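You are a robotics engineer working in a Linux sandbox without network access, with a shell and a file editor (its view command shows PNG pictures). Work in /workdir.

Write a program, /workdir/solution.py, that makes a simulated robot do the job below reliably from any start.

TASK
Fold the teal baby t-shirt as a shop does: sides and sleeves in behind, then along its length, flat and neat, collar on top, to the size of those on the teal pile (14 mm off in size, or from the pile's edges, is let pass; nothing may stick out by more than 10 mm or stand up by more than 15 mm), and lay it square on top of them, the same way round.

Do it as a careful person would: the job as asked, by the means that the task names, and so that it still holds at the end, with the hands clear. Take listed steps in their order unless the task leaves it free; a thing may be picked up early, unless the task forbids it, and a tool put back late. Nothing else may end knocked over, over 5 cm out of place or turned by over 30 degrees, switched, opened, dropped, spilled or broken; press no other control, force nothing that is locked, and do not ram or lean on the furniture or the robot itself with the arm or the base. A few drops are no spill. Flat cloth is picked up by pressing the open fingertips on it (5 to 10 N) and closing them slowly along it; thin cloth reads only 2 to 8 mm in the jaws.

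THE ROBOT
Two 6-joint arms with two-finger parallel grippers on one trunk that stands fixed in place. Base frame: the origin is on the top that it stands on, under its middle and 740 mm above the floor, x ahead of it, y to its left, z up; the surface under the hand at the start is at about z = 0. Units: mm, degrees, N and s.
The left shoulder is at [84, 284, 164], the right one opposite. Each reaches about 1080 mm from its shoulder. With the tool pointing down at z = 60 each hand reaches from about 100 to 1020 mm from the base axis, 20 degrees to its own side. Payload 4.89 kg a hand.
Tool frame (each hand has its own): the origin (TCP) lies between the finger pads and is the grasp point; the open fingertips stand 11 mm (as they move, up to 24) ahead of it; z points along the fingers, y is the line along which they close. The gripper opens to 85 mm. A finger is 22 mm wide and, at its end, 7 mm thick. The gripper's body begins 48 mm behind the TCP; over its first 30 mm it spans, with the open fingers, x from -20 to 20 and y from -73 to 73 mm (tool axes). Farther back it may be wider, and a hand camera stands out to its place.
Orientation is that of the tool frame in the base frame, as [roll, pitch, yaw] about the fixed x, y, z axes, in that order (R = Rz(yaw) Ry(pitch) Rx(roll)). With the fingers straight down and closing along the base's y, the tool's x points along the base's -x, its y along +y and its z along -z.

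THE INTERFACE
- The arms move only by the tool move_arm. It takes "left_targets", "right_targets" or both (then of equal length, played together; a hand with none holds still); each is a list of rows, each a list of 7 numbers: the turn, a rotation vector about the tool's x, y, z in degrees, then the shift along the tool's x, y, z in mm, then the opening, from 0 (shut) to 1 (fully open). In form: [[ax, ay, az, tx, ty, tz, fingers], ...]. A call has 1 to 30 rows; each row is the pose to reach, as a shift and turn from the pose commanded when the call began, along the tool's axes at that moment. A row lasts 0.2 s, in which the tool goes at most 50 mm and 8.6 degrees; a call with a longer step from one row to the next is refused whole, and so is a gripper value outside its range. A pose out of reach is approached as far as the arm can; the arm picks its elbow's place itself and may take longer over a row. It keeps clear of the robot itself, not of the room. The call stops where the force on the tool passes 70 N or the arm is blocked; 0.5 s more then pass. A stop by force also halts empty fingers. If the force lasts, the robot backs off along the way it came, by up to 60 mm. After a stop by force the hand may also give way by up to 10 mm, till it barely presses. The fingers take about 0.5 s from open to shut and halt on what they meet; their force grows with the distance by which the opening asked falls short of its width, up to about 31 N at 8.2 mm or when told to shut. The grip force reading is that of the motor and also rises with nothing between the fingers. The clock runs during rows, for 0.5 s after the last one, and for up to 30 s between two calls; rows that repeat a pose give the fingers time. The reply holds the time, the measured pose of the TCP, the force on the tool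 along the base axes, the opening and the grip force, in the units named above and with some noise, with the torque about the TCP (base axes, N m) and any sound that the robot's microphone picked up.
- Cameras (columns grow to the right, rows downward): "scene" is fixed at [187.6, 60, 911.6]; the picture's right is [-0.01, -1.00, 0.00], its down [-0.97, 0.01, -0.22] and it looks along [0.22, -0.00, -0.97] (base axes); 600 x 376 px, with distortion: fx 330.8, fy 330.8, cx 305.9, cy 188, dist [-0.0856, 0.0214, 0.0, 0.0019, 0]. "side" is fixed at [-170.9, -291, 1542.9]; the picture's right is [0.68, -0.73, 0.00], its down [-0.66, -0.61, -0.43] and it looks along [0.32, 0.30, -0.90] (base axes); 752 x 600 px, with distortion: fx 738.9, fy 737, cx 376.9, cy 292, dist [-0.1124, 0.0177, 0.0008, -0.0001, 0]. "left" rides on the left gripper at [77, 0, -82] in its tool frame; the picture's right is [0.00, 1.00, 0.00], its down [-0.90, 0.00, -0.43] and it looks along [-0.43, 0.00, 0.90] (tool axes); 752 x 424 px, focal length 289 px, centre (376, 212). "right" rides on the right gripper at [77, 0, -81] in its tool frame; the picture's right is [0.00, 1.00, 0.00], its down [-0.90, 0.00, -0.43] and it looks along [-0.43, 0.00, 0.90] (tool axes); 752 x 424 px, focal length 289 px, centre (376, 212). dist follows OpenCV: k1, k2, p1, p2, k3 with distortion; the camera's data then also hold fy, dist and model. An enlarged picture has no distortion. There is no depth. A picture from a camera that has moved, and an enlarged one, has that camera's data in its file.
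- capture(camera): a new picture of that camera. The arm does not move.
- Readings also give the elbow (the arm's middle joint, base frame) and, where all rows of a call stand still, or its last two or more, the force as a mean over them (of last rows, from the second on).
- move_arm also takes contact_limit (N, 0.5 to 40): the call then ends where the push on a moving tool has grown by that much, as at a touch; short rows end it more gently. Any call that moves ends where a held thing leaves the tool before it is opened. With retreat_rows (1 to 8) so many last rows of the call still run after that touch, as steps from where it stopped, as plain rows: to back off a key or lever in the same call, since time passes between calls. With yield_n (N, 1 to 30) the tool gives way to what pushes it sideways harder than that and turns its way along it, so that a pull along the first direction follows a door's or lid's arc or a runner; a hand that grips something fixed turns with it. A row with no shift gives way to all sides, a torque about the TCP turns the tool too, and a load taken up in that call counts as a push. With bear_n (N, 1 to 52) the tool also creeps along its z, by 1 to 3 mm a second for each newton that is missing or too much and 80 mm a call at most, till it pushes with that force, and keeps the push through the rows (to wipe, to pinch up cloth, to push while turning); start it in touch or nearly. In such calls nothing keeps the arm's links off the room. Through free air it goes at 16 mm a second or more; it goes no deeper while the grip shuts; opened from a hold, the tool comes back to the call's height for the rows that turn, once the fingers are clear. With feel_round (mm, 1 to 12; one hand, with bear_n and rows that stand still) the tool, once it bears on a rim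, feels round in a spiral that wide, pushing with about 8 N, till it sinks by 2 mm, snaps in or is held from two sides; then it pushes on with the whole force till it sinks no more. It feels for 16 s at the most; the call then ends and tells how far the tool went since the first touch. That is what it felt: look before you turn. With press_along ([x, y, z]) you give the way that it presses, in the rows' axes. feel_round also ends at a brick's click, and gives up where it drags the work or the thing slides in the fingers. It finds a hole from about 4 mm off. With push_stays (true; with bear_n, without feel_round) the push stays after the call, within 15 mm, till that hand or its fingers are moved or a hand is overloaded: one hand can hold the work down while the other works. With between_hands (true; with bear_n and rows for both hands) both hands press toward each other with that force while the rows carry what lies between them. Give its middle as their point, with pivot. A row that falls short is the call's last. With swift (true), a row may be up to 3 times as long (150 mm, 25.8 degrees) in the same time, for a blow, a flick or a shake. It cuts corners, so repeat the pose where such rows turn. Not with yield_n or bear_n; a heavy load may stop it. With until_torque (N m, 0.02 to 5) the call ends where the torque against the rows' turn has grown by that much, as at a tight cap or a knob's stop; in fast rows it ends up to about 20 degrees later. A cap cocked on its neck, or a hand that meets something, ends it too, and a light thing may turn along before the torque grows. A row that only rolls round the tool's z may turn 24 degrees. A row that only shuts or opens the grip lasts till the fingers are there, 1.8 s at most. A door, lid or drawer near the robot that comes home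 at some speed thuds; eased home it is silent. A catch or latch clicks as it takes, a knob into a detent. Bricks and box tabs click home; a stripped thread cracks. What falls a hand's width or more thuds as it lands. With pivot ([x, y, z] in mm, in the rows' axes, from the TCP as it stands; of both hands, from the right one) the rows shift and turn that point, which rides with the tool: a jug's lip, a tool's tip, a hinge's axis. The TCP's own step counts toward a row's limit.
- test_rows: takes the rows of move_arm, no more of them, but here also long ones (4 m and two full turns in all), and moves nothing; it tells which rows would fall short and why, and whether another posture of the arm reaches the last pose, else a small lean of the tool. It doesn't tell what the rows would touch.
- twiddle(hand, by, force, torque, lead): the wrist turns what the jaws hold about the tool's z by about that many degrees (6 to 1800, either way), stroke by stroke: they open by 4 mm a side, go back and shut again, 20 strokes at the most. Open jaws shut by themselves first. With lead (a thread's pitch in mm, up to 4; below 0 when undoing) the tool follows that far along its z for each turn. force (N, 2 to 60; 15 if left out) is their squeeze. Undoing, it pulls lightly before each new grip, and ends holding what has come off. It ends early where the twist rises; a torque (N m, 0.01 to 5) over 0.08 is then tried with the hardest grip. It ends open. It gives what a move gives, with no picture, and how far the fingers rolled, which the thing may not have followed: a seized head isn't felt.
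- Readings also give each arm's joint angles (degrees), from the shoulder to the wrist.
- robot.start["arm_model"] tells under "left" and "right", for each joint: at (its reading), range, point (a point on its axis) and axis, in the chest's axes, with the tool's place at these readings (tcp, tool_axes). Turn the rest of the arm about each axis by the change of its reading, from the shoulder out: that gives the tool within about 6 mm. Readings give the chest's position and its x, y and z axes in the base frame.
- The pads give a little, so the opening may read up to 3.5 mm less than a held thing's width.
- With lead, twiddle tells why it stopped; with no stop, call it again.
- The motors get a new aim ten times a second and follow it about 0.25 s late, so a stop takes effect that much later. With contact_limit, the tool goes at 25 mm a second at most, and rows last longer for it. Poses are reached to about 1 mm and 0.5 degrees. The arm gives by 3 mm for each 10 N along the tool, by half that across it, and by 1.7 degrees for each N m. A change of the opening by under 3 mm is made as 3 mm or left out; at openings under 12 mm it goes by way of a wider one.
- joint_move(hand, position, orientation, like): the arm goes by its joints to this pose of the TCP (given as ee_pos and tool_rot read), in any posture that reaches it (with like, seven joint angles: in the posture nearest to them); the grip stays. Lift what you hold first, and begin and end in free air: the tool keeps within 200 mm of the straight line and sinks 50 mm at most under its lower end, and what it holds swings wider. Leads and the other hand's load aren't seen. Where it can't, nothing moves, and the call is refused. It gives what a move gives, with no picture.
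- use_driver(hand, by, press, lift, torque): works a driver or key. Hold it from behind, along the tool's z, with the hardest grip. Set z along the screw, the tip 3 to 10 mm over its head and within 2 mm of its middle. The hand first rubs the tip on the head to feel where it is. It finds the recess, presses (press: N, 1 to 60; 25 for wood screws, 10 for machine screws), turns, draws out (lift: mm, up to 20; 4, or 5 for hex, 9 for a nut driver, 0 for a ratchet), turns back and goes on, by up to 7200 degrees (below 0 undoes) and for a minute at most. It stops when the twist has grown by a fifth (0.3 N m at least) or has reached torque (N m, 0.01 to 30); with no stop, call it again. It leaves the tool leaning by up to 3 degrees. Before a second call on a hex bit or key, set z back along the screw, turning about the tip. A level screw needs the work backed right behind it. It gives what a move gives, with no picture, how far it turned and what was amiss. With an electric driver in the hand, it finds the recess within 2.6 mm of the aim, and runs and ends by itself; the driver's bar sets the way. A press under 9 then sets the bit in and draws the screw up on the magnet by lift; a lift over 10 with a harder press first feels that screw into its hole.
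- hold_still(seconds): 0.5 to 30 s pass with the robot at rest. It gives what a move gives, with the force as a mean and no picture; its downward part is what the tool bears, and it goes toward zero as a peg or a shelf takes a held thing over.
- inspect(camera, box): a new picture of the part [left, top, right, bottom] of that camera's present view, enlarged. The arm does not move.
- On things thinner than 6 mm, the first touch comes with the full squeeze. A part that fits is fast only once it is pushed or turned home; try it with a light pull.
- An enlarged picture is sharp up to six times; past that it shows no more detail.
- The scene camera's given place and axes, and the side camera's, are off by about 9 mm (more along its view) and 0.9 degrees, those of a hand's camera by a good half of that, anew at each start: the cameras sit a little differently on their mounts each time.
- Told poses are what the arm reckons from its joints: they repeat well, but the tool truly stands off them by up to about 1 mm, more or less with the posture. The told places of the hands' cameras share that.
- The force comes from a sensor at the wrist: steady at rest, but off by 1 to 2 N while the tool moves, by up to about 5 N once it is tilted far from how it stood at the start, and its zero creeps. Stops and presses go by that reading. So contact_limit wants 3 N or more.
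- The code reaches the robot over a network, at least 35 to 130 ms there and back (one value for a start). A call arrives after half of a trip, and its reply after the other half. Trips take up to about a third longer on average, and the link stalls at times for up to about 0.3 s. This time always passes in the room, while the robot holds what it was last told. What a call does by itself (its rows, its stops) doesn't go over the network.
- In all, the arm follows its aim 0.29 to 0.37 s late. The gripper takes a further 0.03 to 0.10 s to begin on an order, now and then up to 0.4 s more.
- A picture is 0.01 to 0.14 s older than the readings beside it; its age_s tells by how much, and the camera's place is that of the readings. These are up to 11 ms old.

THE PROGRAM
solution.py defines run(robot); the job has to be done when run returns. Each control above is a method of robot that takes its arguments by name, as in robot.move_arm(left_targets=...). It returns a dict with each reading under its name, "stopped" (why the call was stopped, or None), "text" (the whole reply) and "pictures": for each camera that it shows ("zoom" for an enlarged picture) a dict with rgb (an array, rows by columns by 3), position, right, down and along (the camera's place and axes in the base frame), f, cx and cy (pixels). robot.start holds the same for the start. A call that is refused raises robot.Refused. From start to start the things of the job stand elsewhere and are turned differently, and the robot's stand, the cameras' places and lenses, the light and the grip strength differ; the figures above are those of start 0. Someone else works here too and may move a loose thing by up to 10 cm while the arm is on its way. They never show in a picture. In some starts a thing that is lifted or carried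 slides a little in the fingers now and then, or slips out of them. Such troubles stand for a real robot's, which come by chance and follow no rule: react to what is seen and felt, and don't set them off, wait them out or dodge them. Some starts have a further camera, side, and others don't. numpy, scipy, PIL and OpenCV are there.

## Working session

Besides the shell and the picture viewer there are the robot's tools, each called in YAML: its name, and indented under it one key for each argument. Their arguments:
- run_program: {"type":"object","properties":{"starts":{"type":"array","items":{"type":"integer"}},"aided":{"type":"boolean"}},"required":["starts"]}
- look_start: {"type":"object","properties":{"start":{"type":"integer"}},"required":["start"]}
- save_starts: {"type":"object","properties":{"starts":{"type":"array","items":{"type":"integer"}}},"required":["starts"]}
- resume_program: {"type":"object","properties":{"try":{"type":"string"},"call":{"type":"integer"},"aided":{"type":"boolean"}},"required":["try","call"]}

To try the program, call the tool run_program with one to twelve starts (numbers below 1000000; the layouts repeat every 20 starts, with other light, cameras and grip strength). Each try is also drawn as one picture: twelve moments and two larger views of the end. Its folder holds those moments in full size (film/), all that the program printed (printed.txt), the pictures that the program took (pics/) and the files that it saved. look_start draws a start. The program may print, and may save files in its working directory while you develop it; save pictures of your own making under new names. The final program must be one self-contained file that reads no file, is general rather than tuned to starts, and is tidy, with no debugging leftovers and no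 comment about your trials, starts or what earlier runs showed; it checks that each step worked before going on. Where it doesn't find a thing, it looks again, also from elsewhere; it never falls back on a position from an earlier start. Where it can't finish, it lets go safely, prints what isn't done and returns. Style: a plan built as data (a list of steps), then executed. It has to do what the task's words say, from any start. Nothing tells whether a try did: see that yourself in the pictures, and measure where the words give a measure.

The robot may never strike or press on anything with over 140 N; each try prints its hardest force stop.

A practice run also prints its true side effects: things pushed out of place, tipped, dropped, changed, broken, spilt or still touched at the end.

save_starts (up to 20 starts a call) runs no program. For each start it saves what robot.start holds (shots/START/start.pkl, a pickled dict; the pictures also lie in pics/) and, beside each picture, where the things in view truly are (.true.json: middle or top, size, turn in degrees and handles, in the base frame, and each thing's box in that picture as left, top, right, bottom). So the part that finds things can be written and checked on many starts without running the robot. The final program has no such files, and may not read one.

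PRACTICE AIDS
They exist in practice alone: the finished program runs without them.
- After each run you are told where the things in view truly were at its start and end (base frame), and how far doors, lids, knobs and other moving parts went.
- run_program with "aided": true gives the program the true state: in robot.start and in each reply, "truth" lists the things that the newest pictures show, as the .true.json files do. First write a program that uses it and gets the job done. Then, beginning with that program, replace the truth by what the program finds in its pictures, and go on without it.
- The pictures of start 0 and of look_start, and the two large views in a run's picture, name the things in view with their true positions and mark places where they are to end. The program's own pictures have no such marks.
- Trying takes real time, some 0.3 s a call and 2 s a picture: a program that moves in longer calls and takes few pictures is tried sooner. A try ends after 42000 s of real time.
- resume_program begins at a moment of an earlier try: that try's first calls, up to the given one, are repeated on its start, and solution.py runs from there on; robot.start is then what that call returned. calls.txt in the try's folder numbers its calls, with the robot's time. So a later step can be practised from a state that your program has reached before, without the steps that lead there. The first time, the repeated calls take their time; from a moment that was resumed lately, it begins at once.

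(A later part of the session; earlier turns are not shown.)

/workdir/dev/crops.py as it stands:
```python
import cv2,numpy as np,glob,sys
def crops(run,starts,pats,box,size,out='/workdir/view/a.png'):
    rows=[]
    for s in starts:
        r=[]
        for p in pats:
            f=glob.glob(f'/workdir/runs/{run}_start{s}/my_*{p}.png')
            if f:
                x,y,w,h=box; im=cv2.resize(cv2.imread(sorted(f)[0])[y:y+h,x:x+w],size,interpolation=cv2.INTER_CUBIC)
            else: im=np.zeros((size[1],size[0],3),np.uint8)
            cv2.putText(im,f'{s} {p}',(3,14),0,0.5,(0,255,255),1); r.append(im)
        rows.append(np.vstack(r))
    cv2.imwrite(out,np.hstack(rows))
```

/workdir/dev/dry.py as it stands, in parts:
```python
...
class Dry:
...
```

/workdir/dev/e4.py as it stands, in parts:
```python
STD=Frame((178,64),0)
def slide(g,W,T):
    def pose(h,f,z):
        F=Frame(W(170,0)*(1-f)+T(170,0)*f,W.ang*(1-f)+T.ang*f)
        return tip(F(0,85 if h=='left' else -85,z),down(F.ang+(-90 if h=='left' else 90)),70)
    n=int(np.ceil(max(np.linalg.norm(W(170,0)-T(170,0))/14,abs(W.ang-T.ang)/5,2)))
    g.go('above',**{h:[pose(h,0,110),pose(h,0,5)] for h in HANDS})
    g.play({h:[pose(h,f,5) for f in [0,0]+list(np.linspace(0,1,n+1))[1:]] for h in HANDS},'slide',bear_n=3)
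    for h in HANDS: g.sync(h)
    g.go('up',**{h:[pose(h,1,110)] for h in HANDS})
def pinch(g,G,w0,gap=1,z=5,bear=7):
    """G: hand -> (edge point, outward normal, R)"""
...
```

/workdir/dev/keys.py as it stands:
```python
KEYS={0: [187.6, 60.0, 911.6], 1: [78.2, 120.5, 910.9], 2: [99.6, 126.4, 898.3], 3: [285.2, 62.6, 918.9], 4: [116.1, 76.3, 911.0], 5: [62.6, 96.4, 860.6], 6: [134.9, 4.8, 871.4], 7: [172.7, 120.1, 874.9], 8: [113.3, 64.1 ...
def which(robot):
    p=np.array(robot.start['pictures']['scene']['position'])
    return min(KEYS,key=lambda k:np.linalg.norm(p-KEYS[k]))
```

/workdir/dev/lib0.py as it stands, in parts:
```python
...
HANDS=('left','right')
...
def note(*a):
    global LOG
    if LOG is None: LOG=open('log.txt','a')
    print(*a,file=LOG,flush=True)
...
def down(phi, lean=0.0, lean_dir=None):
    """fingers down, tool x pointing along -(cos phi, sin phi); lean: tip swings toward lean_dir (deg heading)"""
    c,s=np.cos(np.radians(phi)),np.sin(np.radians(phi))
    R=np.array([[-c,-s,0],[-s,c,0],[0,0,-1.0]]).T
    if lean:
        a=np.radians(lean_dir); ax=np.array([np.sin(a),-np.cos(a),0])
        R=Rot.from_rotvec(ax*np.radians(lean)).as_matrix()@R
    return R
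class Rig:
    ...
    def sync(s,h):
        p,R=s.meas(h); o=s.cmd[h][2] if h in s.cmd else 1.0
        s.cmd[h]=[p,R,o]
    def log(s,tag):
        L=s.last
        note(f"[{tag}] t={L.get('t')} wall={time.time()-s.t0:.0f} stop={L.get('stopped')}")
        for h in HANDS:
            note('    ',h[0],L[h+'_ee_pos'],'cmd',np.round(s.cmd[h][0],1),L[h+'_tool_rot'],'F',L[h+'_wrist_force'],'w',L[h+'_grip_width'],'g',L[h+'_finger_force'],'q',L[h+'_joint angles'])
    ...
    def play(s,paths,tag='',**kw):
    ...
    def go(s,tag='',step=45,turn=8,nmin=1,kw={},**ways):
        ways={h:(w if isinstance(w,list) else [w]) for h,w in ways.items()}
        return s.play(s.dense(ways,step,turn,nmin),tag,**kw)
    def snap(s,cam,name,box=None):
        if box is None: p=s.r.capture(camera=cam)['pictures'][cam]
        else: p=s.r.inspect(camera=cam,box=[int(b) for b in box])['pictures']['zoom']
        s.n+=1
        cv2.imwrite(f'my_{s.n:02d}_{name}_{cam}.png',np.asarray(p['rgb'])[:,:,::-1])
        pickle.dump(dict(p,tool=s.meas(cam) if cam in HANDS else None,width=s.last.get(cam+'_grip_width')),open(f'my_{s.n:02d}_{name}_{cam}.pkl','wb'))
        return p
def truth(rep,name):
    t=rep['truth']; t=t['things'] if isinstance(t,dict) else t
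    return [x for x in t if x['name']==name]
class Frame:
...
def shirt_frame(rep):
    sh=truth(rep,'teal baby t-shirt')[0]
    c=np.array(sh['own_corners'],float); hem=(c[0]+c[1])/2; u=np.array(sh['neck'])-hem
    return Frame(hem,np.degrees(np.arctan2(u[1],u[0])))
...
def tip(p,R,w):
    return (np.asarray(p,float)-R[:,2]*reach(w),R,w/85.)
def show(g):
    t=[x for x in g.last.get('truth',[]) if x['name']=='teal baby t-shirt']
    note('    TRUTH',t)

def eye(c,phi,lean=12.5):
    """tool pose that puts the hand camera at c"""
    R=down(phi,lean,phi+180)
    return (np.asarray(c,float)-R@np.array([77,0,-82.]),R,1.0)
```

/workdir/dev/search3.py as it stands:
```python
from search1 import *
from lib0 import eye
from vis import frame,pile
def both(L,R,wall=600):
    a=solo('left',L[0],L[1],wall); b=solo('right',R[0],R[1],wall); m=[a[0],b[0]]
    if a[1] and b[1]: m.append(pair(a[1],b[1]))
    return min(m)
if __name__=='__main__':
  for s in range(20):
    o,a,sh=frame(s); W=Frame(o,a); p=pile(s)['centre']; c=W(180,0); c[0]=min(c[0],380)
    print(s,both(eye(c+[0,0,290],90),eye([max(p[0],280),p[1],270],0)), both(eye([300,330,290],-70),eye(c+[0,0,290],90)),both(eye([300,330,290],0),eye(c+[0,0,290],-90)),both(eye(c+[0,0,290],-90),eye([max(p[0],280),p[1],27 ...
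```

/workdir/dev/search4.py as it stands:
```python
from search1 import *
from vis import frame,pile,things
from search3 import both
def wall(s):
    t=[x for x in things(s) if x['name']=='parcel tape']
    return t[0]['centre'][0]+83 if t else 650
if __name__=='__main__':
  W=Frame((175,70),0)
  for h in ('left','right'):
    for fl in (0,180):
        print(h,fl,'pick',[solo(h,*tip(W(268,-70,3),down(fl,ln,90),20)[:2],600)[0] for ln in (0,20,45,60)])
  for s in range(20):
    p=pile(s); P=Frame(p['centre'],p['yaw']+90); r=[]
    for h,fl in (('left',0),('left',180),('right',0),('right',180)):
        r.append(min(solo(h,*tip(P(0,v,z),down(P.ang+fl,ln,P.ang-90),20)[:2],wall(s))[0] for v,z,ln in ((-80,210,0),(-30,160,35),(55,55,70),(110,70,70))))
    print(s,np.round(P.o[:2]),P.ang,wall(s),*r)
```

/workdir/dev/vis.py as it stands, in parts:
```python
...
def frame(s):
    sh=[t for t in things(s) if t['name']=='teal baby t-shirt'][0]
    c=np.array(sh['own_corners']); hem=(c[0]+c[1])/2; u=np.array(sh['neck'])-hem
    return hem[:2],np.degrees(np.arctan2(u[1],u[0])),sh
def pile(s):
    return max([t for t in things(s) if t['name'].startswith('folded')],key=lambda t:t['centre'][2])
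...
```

View /workdir/view/a.png

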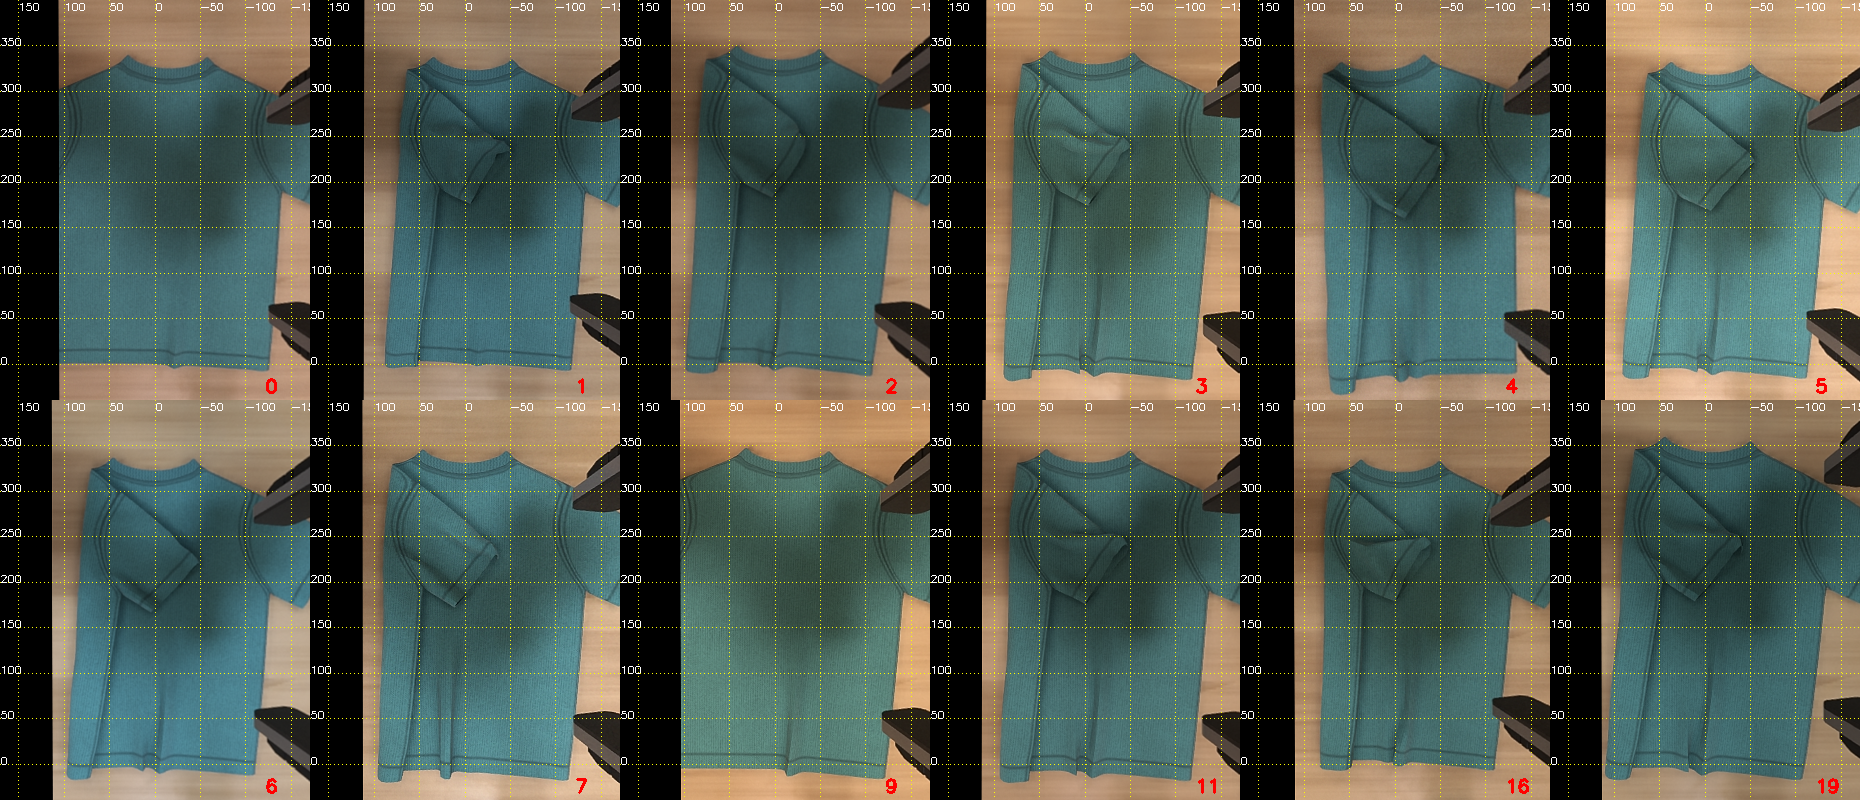

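```bash
cd /workdir/dev; python3 - <<'E'
from crops import *
crops('006',[0,9,1,2,4,7,16],['07_pre_left','08_pre_right','Ldown_right','12_pre_left','13_pre_right','Rdown_right'],(246,170,260,170),(260,170))
E
grep -A2 -E "^\[(slide|pinch)" ../runs/006_start1/log.txt | cut -c1-150 | head -12; grep TRUTH ../runs/006_start1/log.txt | cut -c1-420 | head -3
```

```text
[slide] t=12.2 wall=146 stop=None
     l [348.3, 149.0, 18.5] cmd [348.  149.   20.5] [-179.7, 0.0, 90.1] F [-1.3, 0.8, 3.1] w 69.7 g 0.2 q [23.4, 7.2, 0.0, 138.7, 145.6, 89.9, -66.6]
     r [347.6, -21.2, 19.0] cmd [348.  -21.   20.5] [179.9, 0.2, -90.0] F [-0.4, 0.6, 3.8] w 69.7 g 1.0 q [38.3, 17.8, 0.0, 124.0, 141.8, 89.8, -51.7]
--
[pinch] t=25.5 wall=311 stop=None
     l [442.4, 269.3, 25.6] cmd [442.9 268.9  28.5] [180.0, 0.5, -151.1] F [-1.2, 2.7, 8.5] w 1.6 g 41.2 q [2.6, 7.9, 0.0, 136.4, 144.7, 90.3, 31.5]
     r [187.2, 184.7, 26.6] cmd [186.6 183.6  28.5] [-180.0, -0.2, 0.2] F [0.0, 1.1, 6.3] w 1.3 g 30.2 q [65.7, 30.1, 0.0, 102.2, 132.3, 90.2, -114.5]
--
[pinch] t=35.8 wall=618 stop=None
     l [439.6, -140.7, 25.5] cmd [ 440.3 -139.6   28.5] [-179.8, 0.0, 152.8] F [-0.9, -1.1, 6.6] w 0.0 g 33.6 q [44.4, 36.4, 0.0, 91.1, 127.5, 89.8, 1
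     r [181.9, -62.9, 26.4] cmd [181.7 -61.8  28.5] [179.6, 0.0, 1.6] F [-0.4, -2.3, 5.0] w 0.0 g 33.8 q [50.5, 3.6, 0.0, 140.9, 144.2, 90.3, -131.0]
--
    TRUTH [{'name': 'teal baby t-shirt', 'centre': [359.0, 64.0, 2.0], 'corners': [[178.0, -71.0, 2.0], [449.0, -144.0, 3.0], [442.0, 273.0, 2.0], [179.0, 198.0, 4.0]], 'top_z': 9.0, 'own_corners': [[178.0, -71.0, 2.0], [179.0, 198.0, 4.0], [442.0, 273.0, 2.0], [449.0, -144.0, 3.0]], 'lies_open': 1.0, 'neck': [519.0, 66.0, 2.0]}]
    TRUTH [{'name': 'teal baby t-shirt', 'centre': [354.0, 30.0, 5.0], 'corners': [[440.0, -156.0, 2.0], [513.0, 118.0, 7.0], [175.0, 135.0, 13.0], [173.0, -77.0, 2.0]], 'top_z': 29.0, 'own_corners': [[173.0, -77.0, 2.0], [177.0, 97.0, 14.0], [430.0, 15.0, 18.0], [440.0, -156.0, 2.0]], 'lies_open': 0.8, 'neck': [514.0, 49.0, 2.0]}]
    TRUTH [{'name': 'teal baby t-shirt', 'centre': [350.0, 44.0, 4.0], 'corners': [[432.0, -143.0, 3.0], [507.0, 131.0, 6.0], [176.0, 155.0, 12.0], [165.0, -56.0, 2.0]], 'top_z': 26.0, 'own_corners': [[165.0, -56.0, 2.0], [176.0, 117.0, 15.0], [423.0, 26.0, 18.0], [432.0, -143.0, 3.0]], 'lies_open': 0.81, 'neck': [509.0, 61.0, 2.0]}]
```

View /workdir/view/a.png

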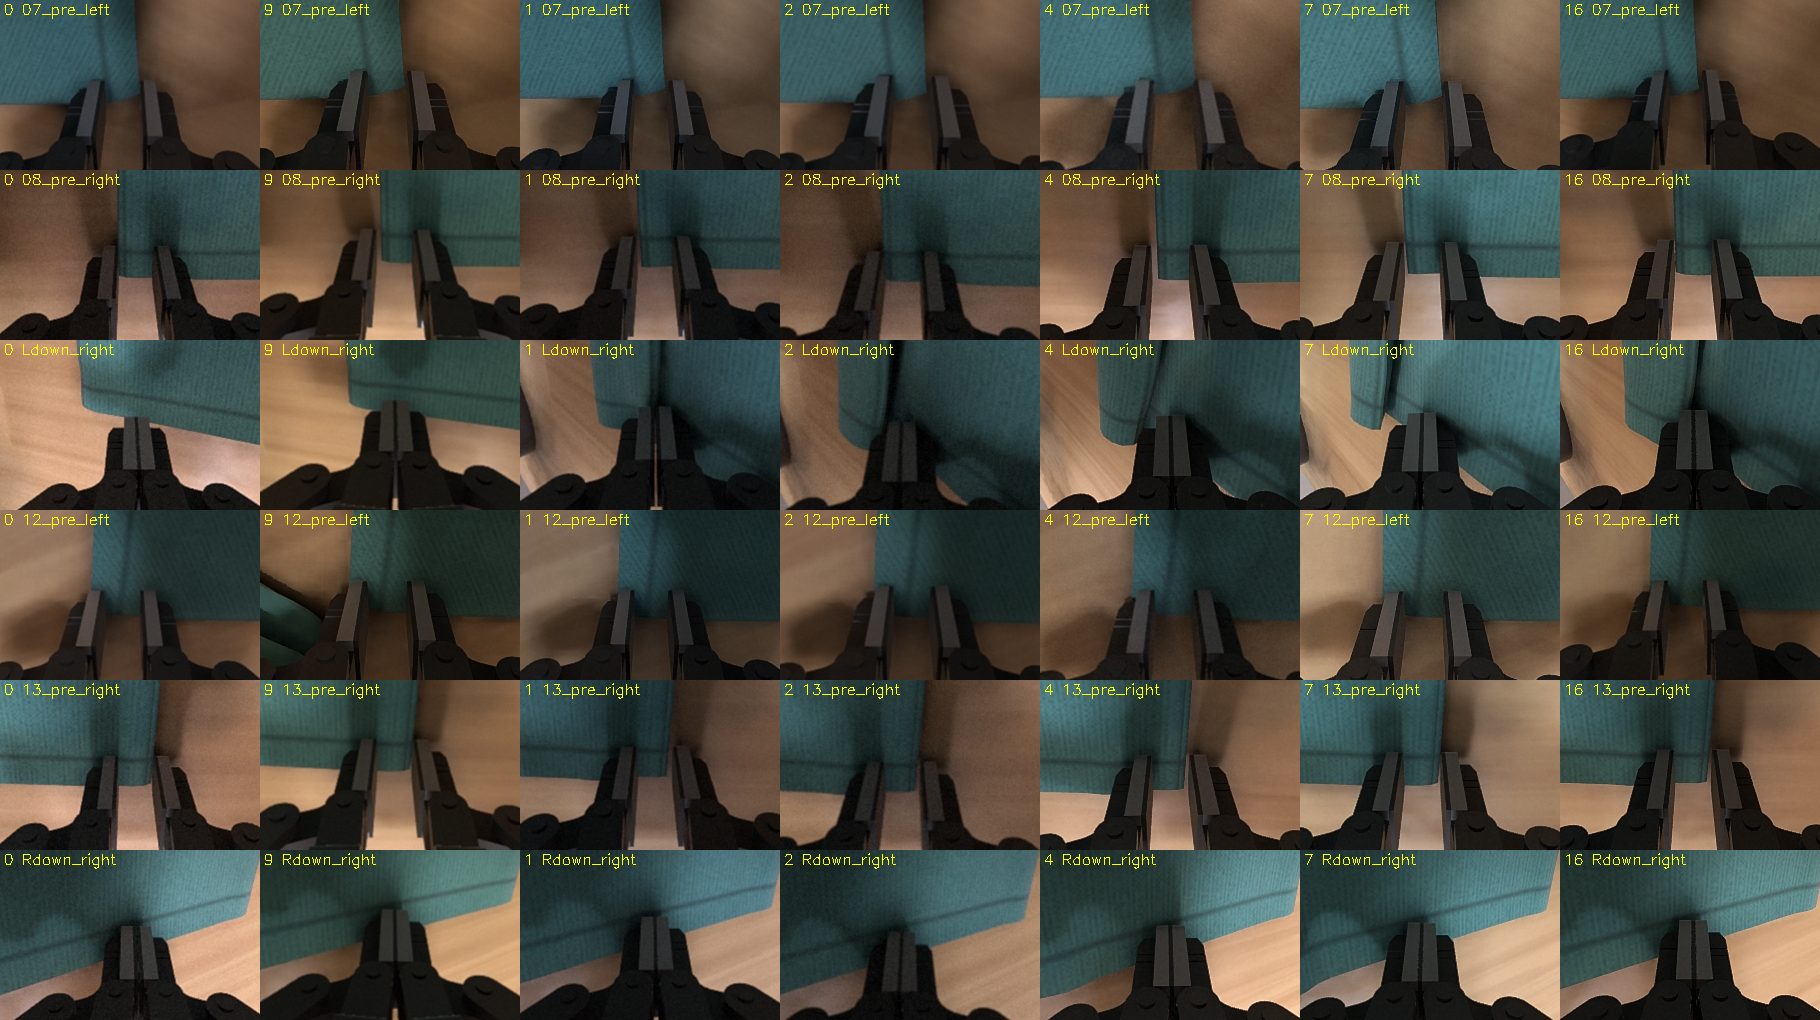

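```bash
cd /workdir/dev; python3 - <<'E'
from crops import *
crops('006',[1,4,5,6,7],['pack_left','Qshut_left','Qhang_left','Qlaid_right','side_right'],(76,0,600,380),(375,238))
E
```

```text
(no output)
```

View /workdir/view/a.png

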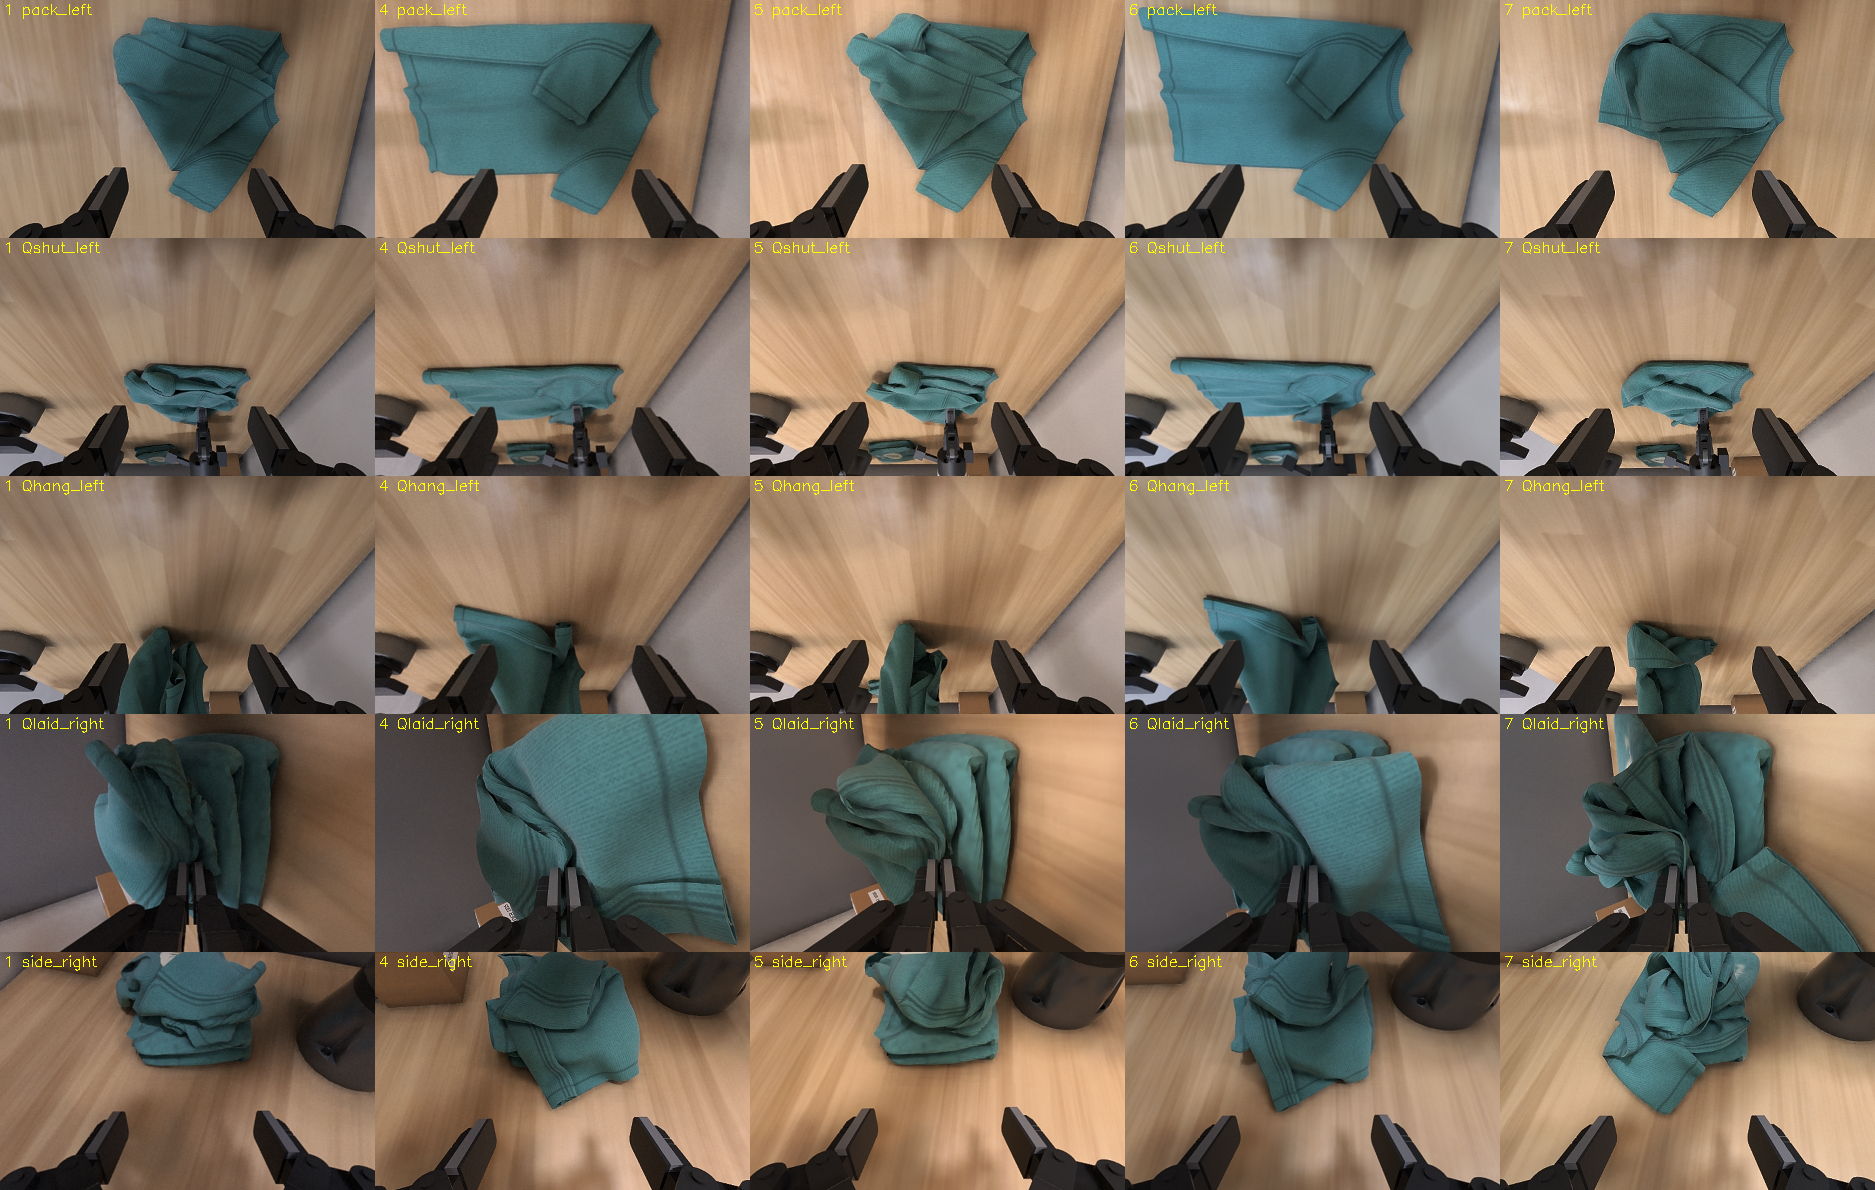

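```bash
cd /workdir/dev; cat > search5.py <<'E'
from search4 import *
def pose(P,u,v,z,phi,ln,splay):
    R=down(P.ang+phi,ln,P.ang+180)
    R=Rot.from_rotvec(P.u*np.radians(-splay)).as_matrix()@R
    return tip(P(u,v,z),R,10)[:2]
import sys
if __name__=='__main__':
 for s in range(20):
    p=pile(s); P=Frame(p['centre'],p['yaw']+90); r=[]
    for (fl,fr,sp) in ((-90,90,0),(-90,90,12)):
        for seq in (((-85,215,35),),((-20,150,30),),((72,55,0),),((72,55,25),)):
            m=[]
            for u,z,ln in seq:
                m.append(both(pose(P,u,60,z,fl,ln,sp),pose(P,u,-60,z,fr,ln,-sp),wall(s)))
            m=min(m); r.append(f'{m[0]}' + (f':{m[1]}' if m[0]<10 else ''))
        r.append('|')
    print(s,*r)
E
python3 search5.py
```

```text
0 7:rfing-shoulder 36 36 36 | -10:rfing-shoulder 23 31 60 |
1 11 15 4:Lw3-Rw2 21 | 29 60 48 60 |
2 25 26 20 28 | 42 60 60 18 |
3 -999:left unreachable -999:left unreachable 36 -999:left unreachable | 39 -999:left unreachable 60 -999:left unreachable |
4 26 31 28 33 | 8:Lfing-Rshoulder 59 60 47 |
5 -1:Lfing-Rshoulder 27 20 30 | -14:Lfing-Rshoulder 21 50 60 |
6 2:Lfing-Rshoulder 27 20 29 | -12:Lfing-Rshoulder 26 54 60 |
7 27 28 23 30 | 36 60 60 60 |
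8 19 28 23 30 | 0:Lfing-Rshoulder 49 60 60 |
9 25 26 21 -8:rw3-wall | 18 30 60 -33:rw3-wall |
10 19 36 35 36 | 19 60 60 49 |
11 -4:rfing-shoulder 23 36 36 | -18:rfing-shoulder -14:rfing-shoulder 22 60 |
12 26 32 29 33 | 8:Lfing-Rshoulder 58 60 60 |
13 9:rfing-shoulder 36 36 36 | -9:rfing-shoulder 25 60 60 |
14 11 36 36 -999:left unreachable | 11 60 60 -999:left unreachable |
15 34 35 34 -999:left unreachable | 20 60 60 60 |
16 30 31 28 32 | 54 60 60 60 |
17 19 22 14 25 | 51 60 60 59 |
18 14 36 36 36 | 23 60 60 40 |
19 29 36 36 36 | 46 60 60 60 |
```

```bash
cd /workdir/dev; python3 - <<'E'
import re
for s in (0,9,1,2,3,4,5,6,7,11,16,19):
    L=open(f'/workdir/runs/006_start{s}/log.txt').read().split('\n'); out=[]
    for i,l in enumerate(L):
        if l.startswith(('[slide','[pinch','[arc')):
            o=l[1:3]
            for m in L[i+1:i+3]:
                p=eval(re.search(r'\[.*?\]',m).group()); F=eval(re.search(r'F (\[.*?\])',m).group(1)); w=re.search(r' w (\S+) g (\S+)',m)
                o+=(f' z{p[2]:.1f} F{F[2]:.0f}' if not l.startswith('[arc') else '')+(f' w{w.group(1)}/{float(w.group(2)):.0f}' if not l.startswith('[sl') else '')
            out.append(o)
    print(s,' | '.join(out[:3]+out[5:7]))
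E
```

```text
0 sl z18.4 F2 z19.2 F4 | pi z25.7 F6 w0.5/31 z26.2 F6 w0.0/25 | ar w0.0/25 w0.0/25 | pi z26.1 F6 w1.6/25 z26.1 F6 w1.6/31 | ar w1.6/26 w1.6/31
9 sl z18.4 F3 z18.1 F3 | pi z25.8 F5 w0.0/31 z25.9 F6 w0.0/30 | ar w0.0/30 w0.0/30 | pi z26.1 F4 w1.6/31 z26.1 F6 w1.6/36 | ar w1.6/31 w1.6/36
1 sl z18.5 F3 z19.0 F4 | pi z25.6 F8 w1.6/41 z26.6 F6 w1.3/30 | ar w1.3/42 w0.5/27 | pi z166.9 F-1 w85.3/0 z26.0 F9 w1.6/35 | ar w85.3/0 w1.6/35
2 sl z18.9 F3 z19.1 F3 | pi z25.9 F8 w0.4/42 z27.3 F4 w0.0/34 | ar w0.0/41 w0.0/34 | pi z26.2 F5 w0.0/32 z27.1 F6 w1.5/0 | ar w0.0/33 w0.0/34
3 sl z18.3 F4 z18.5 F4 | pi z25.8 F9 w3.1/4 z26.4 F7 w1.6/0 | ar w1.2/37 w0.0/30 | pi z26.2 F6 w0.0/35 z26.7 F5 w0.8/16 | ar w0.0/31 w0.8/16
4 sl z29.2 F0 z18.5 F4 | pi z25.6 F8 w1.6/21 z26.2 F6 w0.0/12 | ar w1.2/20 w0.0/13 | pi z25.8 F6 w0.0/20 z26.5 F6 w0.0/6 | ar w0.0/19 w0.0/6
5 sl z18.4 F4 z18.7 F3 | pi z25.6 F6 w1.6/28 z26.2 F6 w0.0/30 | ar w1.6/28 w0.0/30 | pi z168.3 F-1 w85.2/0 z26.2 F5 w2.0/15 | ar w85.2/0 w2.0/15
6 sl z18.8 F3 z18.3 F4 | pi z25.7 F6 w1.6/39 z26.3 F6 w0.0/31 | ar w1.2/38 w0.0/32 | pi z26.4 F6 w0.0/31 z26.3 F8 w2.0/0 | ar w0.0/32 w0.0/32
7 sl z18.2 F3 z19.0 F3 | pi z25.2 F8 w1.2/14 z26.1 F7 w0.0/33 | ar w0.0/3 w0.0/32 | pi z26.7 F7 w0.0/32 z26.6 F6 w1.2/40 | ar w0.0/33 w0.7/40
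11 sl z17.9 F2 z19.1 F1 | pi z25.4 F6 w1.6/24 z25.7 F8 w0.0/11 | ar w1.6/24 w0.0/11 | pi z166.5 F-1 w85.2/0 z26.0 F6 w1.9/12 | ar w85.2/0 w1.9/11
16 sl z19.5 F2 z18.3 F4 | pi z26.1 F6 w2.0/12 z26.1 F7 w0.0/28 | ar w1.5/12 w0.0/28 | pi z26.6 F4 w0.0/27 z26.2 F6 w0.0/28 | ar w0.0/27 w0.0/28
19 sl z18.7 F3 z18.9 F3 | pi z26.0 F7 w1.5/6 z26.1 F6 w0.0/29 | ar w0.0/0 w0.0/29 | pi z26.3 F5 w0.0/20 z26.2 F6 w0.0/29 | ar w0.0/20 w0.0/29
```

```bash
cd /workdir/dev; python3 - <<'E'
from vis import *
from lib0 import Frame
for s in (0,5,15):
    o,a,sh=frame(s); W=Frame(o,a); print([(round((np.array(c)-W.o)@W.u,1),round((np.array(c)-W.o)@W.v,1)) for c in sh['own_corners']+[sh['neck']]])
E
cat > e5.py <<'E'
ZB=(276,160,476,330)
def hd(n): return np.degrees(np.arctan2(n[1],n[0]))
def jaw(E,n,phi,w,ln,d,low):
    """inner finger d inside the edge E (outward normal n), lowest finger corner at height low"""
    a=np.radians(ln)
    return tip(E+n*(w/2*np.cos(a)-d)+[0,0,low+(w/2+7)*np.sin(a)],down(phi,ln,hd(n)+180),w)
def pinch(g,G,P,name,top=40):
    w0,gap,l0,l1,bear=P; d=w0-gap; low=3 if l0 else 5
    if top>45: low+=3
    g.go('above',**{h:[jaw(*G[h],w0,l0,d,top),jaw(*G[h],w0,l0,d,low)] for h in G})
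    n=int(w0//3.3); ws=[w0]*2+list(np.linspace(w0,0,n+1))[1:]
    g.play({h:[jaw(*G[h],w,l0+(l1-l0)*(1-w/w0),d,low) for w in ws] for h in G},'pinch',bear_n=bear)
    for h in G: g.sync(h); g.snap(h,name+'pinch',ZB)
    return d,l1
def fold(g,G,P,name,line,lean,zend,rel,N=10,top=40):
    """G: hand -> (edge point, outward normal, phi); line: (point on the fold line, direction of travel)"""
    d,l1=pinch(g,G,P,name,top); o,t=line; paths={}; end={}
    for h,(E,n,phi) in G.items():
        q=E-n*d; r=(o-q)@t; yaw=(hd(n)-hd(-t)+180)%360-180; path=[]
        for k in range(1,N+1):
            f=k/N; a=np.pi*f; ph=phi-2*yaw*f; ld=hd(n)-2*yaw*f
            path.append(tip(q+t*r*(1-np.cos(a))+[0,0,0.8*r*np.sin(a)+3+(zend[h]-3)*f],down(ph,-l1+(lean[h]+l1)*f,ld),0))
        paths[h]=path; end[h]=(q+2*r*t,ph,ld)
    g.play({h:p[:2] for h,p in paths.items()},'lift')
    for h in G: g.snap(h,name+'lift',ZB)
    g.play({h:p[2:] for h,p in paths.items()},'arc')
    for h in G: g.snap(h,name+'down',ZB)
    ways={}
    for h in G:
        q,ph,ld=end[h]; m=-np.array([np.cos(np.radians(ld)),np.sin(np.radians(ld)),0])
        if rel=='lift': S=((4,4,1,20),(14,10,1,34),(30,25,0.8,34),(30,60,0.4,34))
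        else: S=((6,2,0.7,16),(12,2,0.3,26),(18,3,0,30),(35,3,0,30),(50,5,0,30),(52,50,0,30))
        ways[h]=[tip(q+m*a+[0,0,zend[h]+dz],down(ph,lean[h]*f,ld),w) for a,dz,f,w in S]
    g.go('release',**ways)
    for h in G: g.snap(h,name+'rel')
def side_fold(g,W,sd,P,name,rel):
    vec=lambda a,b:W.u*a+W.v*b*sd
    G={'left':(W.o+vec(258.7,216.6),vec(-0.476,0.880),W.ang+sd*28.4),'right':(W.o+vec(10,135),vec(0,1),W.ang+180)}
    fold(g,G,P,name,(W(0,sd*85),-W.v*sd),{'left':50,'right':50 if sd>0 else 30},{'left':10 if sd>0 else 18,'right':10},rel)
def now(g,kind):
    g.snap('scene',kind); show(g)
    sh=truth(g.last,'teal baby t-shirt')
    if not sh:
        g.snap('left',kind); show(g); sh=truth(g.last,'teal baby t-shirt')
    sh=sh[0]; c=np.array(sh['own_corners'],float)
    if kind=='half':
        d=c[3]-c[0]; ang=np.degrees(np.arctan2(d[1],d[0])+np.arctan2(74,270)); return Frame(Frame(c[0],ang)(0,135),ang)
    nk=np.array(sh['neck'],float); ang=shirt_frame(g.last).ang
    return Frame(Frame(nk,ang)(-343,0),ang)
def look(g,W,name,u):
    g.go('look',left=eye(W(u,0,270),W.ang-90),right=(W(120,-200,60),down(W.ang+90,35,W.ang+90),1))
    g.snap('left',name); g.snap('right',name)
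GR=dict(a=(16,1,8,8,7),b=(20,1,7,7,7),c=(24,1,6,6,7),d=(20,1,7,30,7),e=(28,1,5,5,7),f=(20,1,0,0,7),g=(24,1,0,0,7),h=(20,1,15,15,7))
SH=[(20,1,12,12,7),(26,1,10,10,7),(32,1,8,8,7),(26,1,10,35,7)]
CA=[(32,2,14,14,7),(42,2,11,11,7),(54,2,8,8,7),(42,-8,0,0,8)]
VAR={k:dict(L='abcdefgh'[i%8],R='abcdefgh'[(i+4)%8] if i<8 else 'efgh'[i-8],sh=i%4,ca=i//3,rel=('lift','sweep')[i//4%2]) for i,k in enumerate(range(15,236,20))}
def run(robot):
    g=Rig(robot); k=which(robot); W=shirt_frame(robot.start); V=VAR[k]; note(k,V,time.time())
    g.go('up',left=(W(230,200,150),down(W.ang+28),0.3),right=[(W(60,-150,200),down(W.ang+90),0.3)])
    g.go('up',right=[(W(14,60,110),down(W.ang+180),0.3)])
    side_fold(g,W,1,GR[V['L']],'L',V['rel'])
    W=now(g,'half')
    side_fold(g,W,-1,GR[V['R']],'R',V['rel'])
    g.go('away',left=(W(250,130,120),down(W.ang,0,0),1),right=(W(60,-150,120),down(W.ang+135),1))
    look(g,W,'strip',170); W=now(g,'strip')
    S={'left':1,'right':-1}
    G={h:(W(343,s*73),W.u*0.880+W.v*0.476*s,W.ang-s*(90-28.4)) for h,s in S.items()}
    g.go('ready',**{h:(W(300,s*90,90),down(G[h][2]),0.4) for h,s in S.items()})
    fold(g,G,SH[V['sh']],'S',(W(172,0),-W.u),{h:0 for h in S},{h:20 for h in S},V['rel'],N=14)
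    look(g,W,'pack',110); g.snap('scene','pack'); show(g)
    nk=truth(g.last,'teal baby t-shirt')
    if nk: W=Frame(nk[0]['neck'],W.ang)
    G={h:(W(-6,s*66),-W.u,W.ang-s*90) for h,s in S.items()}
    g.go('ready',**{h:(W(70,s*70,70),down(G[h][2]),0.5) for h,s in S.items()})
    P=CA[V['ca']]; d,l1=pinch(g,G,P,'C',50); u0=d-6; fr=165-u0
    at=lambda u,z:{h:tip(W(u,s*66,z),down(G[h][2]),0) for h,s in S.items()}
    seq=lambda L:{h:[at(*x)[h] for x in L] for h in S}
    g.go('raise',step=30,**seq([(u0+10,45),(u0+60,120),(150,fr+10),(160,fr+60)]))
    for h in S: g.snap(h,'hang')
    g.snap('scene','hang')
    g.go('lay',step=25,**seq([(190,fr+5),(150,fr-15),(100,105),(u0+25,50),(u0,14)]))
    for h in S: g.snap(h,'laid',ZB)
    ws=[0]+list(np.linspace(0,P[0]+6,8))[1:]
    if k%40==15:
        g.play({h:[jaw(*G[h],w,0,d,10) for w in ws] for h in S},'unpinch',bear_n=3)
        for h in S: g.sync(h)
    else: g.play({h:[jaw(*G[h],w,0,d,12) for w in ws] for h in S},'open')
    g.go('up',**{h:jaw(*G[h],ws[-1],0,d,48) for h in S})
    g.go('ready',**{h:(W(90,s*80,90),down(G[h][2]),0.7) for h,s in S.items()})
    look(g,W,'end',110); g.snap('scene','end'); show(g)
    note(time.time())
E
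cat > dry5.py <<'E'
import sys
from dry import *
src=''.join(open(f).read() for f in ('lib0.py','keys.py',sys.argv[1]))
for k in map(int,sys.argv[2:]):
    E={}; exec(src,E); R=Dry(k); tags=[]
    o,a,_=frame(k)
    E['note']=lambda *a:None; E['Rig'].snap=lambda *a:None; E['Rig'].log=lambda s,tag:tags.append((tag,len(R.out)))
    E['shirt_frame']=lambda r:E['Frame'](o,a); E['now']=lambda g,kind:E['Frame'](o,a); E['truth']=lambda *a:[]
    E['run'](R); i=0; bad=[]
    for n,(t,j) in enumerate(tags):
        m=min(R.out[i:j]); i=j
        if m[0]<8 and (not bad or bad[-1][2:4]!=m[:2]): bad.append((n,t)+m)
    print(k,R.wall,round(R.t),bad,flush=True)
E
python3 dry5.py e5.py 15 75 & python3 dry5.py e5.py 155 235; wait
```

```text
[(np.float64(-0.4), np.float64(-134.9)), (np.float64(0.4), np.float64(134.9)), (np.float64(269.7), np.float64(209.3)), (np.float64(269.6), np.float64(-208.8)), (np.float64(342.9), np.float64(0.0))]
[(np.float64(-0.2), np.float64(-134.7)), (np.float64(0.2), np.float64(134.7)), (np.float64(270.2), np.float64(208.6)), (np.float64(268.8), np.float64(-209.3)), (np.float64(342.3), np.float64(0.0))]
[(np.float64(0.3), np.float64(-134.6)), (np.float64(-0.3), np.float64(134.6)), (np.float64(270.1), np.float64(209.6)), (np.float64(270.2), np.float64(-208.6)), (np.float64(342.6), np.float64(0.0))]
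15 750.0 56 [(0, 'up', 5, 'lw3-shelf', '1/13'), (2, 'above', -3, 'Lshoulder-Rw3', '4/4'), (19, 'release', -33, 'lelbow-lwall', '4/4'), (20, 'look', -12, 'lelbow-lwall', '1/6'), (27, 'up', 2, 'lelbow-lwall', '1/1')]
155 750.0 59 [(0, 'up', 1, 'lw3-shelf', '1/13'), (2, 'above', -21, 'Lshoulder-Rw3', '3/3'), (4, 'lift', -1000, 'left row too long 29 8.6'), (5, 'arc', -1000, 'left row too long 30 8.6'), (9, 'lift', -1000, 'left row too long 29 9.8'), (10, 'arc', -1000, 'left row too long 30 9.8'), (19, 'release', -42, 'lelbow-lwall', '7/7'), (20, 'look', -18, 'lelbow-lwall', '1/6')]
75 750.0 56 [(2, 'above', 1, 'Lshoulder-Rw3', '4/4'), (3, 'pinch', -58, 'Lupper-Rw2', '8/8'), (4, 'lift', -1000, 'left row too long 28 9.8'), (5, 'arc', -1000, 'left row too long 31 9.8'), (9, 'lift', -1000, 'left row too long 30 8.6'), (19, 'release', -28, 'lelbow-lwall', '4/4'), (20, 'look', -8, 'lelbow-lwall', '1/6'), (27, 'up', 6, 'lelbow-lwall', '1/1')]
235 750.0 56 [(2, 'above', 0, 'Lshoulder-Rw3', '4/4'), (3, 'pinch', -58, 'Lupper-Rw2', '8/8'), (4, 'lift', -1000, 'left row too long 28 9.8'), (5, 'arc', -1000, 'left row too long 31 9.8'), (9, 'lift', -1000, 'left row too long 30 8.6'), (19, 'release', -28, 'lelbow-lwall', '4/4'), (20, 'look', -8, 'lelbow-lwall', '1/6')]
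```

```bash
cd /workdir/dev; python3 - <<'E'
s=open('e5.py').read()
s=s.replace("g.play({h:p[:2] for h,p in paths.items()},'lift')","g.go('lift',step=48,turn=8.5,**{h:p[:2] for h,p in paths.items()})")
s=s.replace("g.play({h:p[2:] for h,p in paths.items()},'arc')","g.go('arc',step=48,turn=8.5,**{h:p[2:] for h,p in paths.items()})")
s=s.replace("(30,60,0.4,34))","(20,45,0.4,34))").replace("(52,50,0,30))","(45,35,0,30))")
s=s.replace("def run(robot):","""def slide(g,W,T):
    def pose(h,f,z,out=0):
        F=Frame(W(170,0)*(1-f)+T(170,0)*f,W.ang*(1-f)+T.ang*f); s=1 if h=='left' else -1
        return tip(F(0,s*(110+out),z),down(F.ang-s*90),85)
    n=int(np.ceil(max(np.linalg.norm(W(170,0)-T(170,0))/14,abs(W.ang-T.ang)/5,2)))
    g.go('above',**{h:[pose(h,0,110),pose(h,0,8),pose(h,0,8)] for h in HANDS})
    g.play({h:[pose(h,0,8)]*3+[pose(h,f,8,1.5) for f in np.linspace(0,1,n+1)[1:]] for h in HANDS},'slide',bear_n=3)
    for h in HANDS: g.sync(h)
    g.go('up',**{h:[pose(h,1,70,1.5)] for h in HANDS})
def run(robot):""")
s=s.replace("""    g.go('up',left=(W(230,200,150),down(W.ang+28),0.3),right=[(W(60,-150,200),down(W.ang+90),0.3)])
    g.go('up',right=[(W(14,60,110),down(W.ang+180),0.3)])""","""    slide(g,W,Frame((200,45),0)); W=now(g,'flat')
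    g.go('up',left=(W(240,200,90),down(W.ang+28),0.3),right=[(W(14,20,90),down(W.ang+180),0.3)])""")
s=s.replace("    nk=np.array(sh['neck'],float); ang","    if kind=='flat': return shirt_frame(g.last)\n    nk=np.array(sh['neck'],float); ang")
s=s.replace("    look(g,W,'pack',110)","    g.go('back',left=(W(90,70,100),None,None))\n    look(g,W,'pack',130)").replace("look(g,W,'end',110)","look(g,W,'end',130)")
open('e5.py','w').write(s)
E
sed -i "s/E\['now'\]=lambda g,kind:E\['Frame'\](o,a)/E['now']=lambda g,kind:E['Frame']((200,45),0)/" dry5.py
python3 dry5.py e5.py 15 75 & python3 dry5.py e5.py 155 235; wait
```

```text
15 750.0 61 []
155 750.0 68 [(0, 'above', 5, 'lw3-shelf', '1/17'), (21, 'release', 1, 'lelbow-lwall', '6/6')]
75 750.0 65 [(0, 'above', 6, 'rw2-shelf', '1/17'), (5, 'pinch', -6, 'Lupper-Rw2', '8/8')]
235 750.0 65 [(5, 'pinch', -6, 'Lupper-Rw2', '8/8')]
```

```bash
cd /workdir/dev; sed -i "s/L='abcdefgh'\[i%8\]/L='abcbefghabcc'[i]/; s/R='abcdefgh'\[(i+4)%8\] if i<8 else 'efgh'\[i-8\]/R='efghabcdefdh'[i]/" e5.py; cat lib0.py keys.py e5.py > ../solution.py; python3 dry5.py e5.py 155
```

```text
155 750.0 68 [(0, 'above', 5, 'lw3-shelf', '1/17'), (21, 'release', 1, 'lelbow-lwall', '6/6')]
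```

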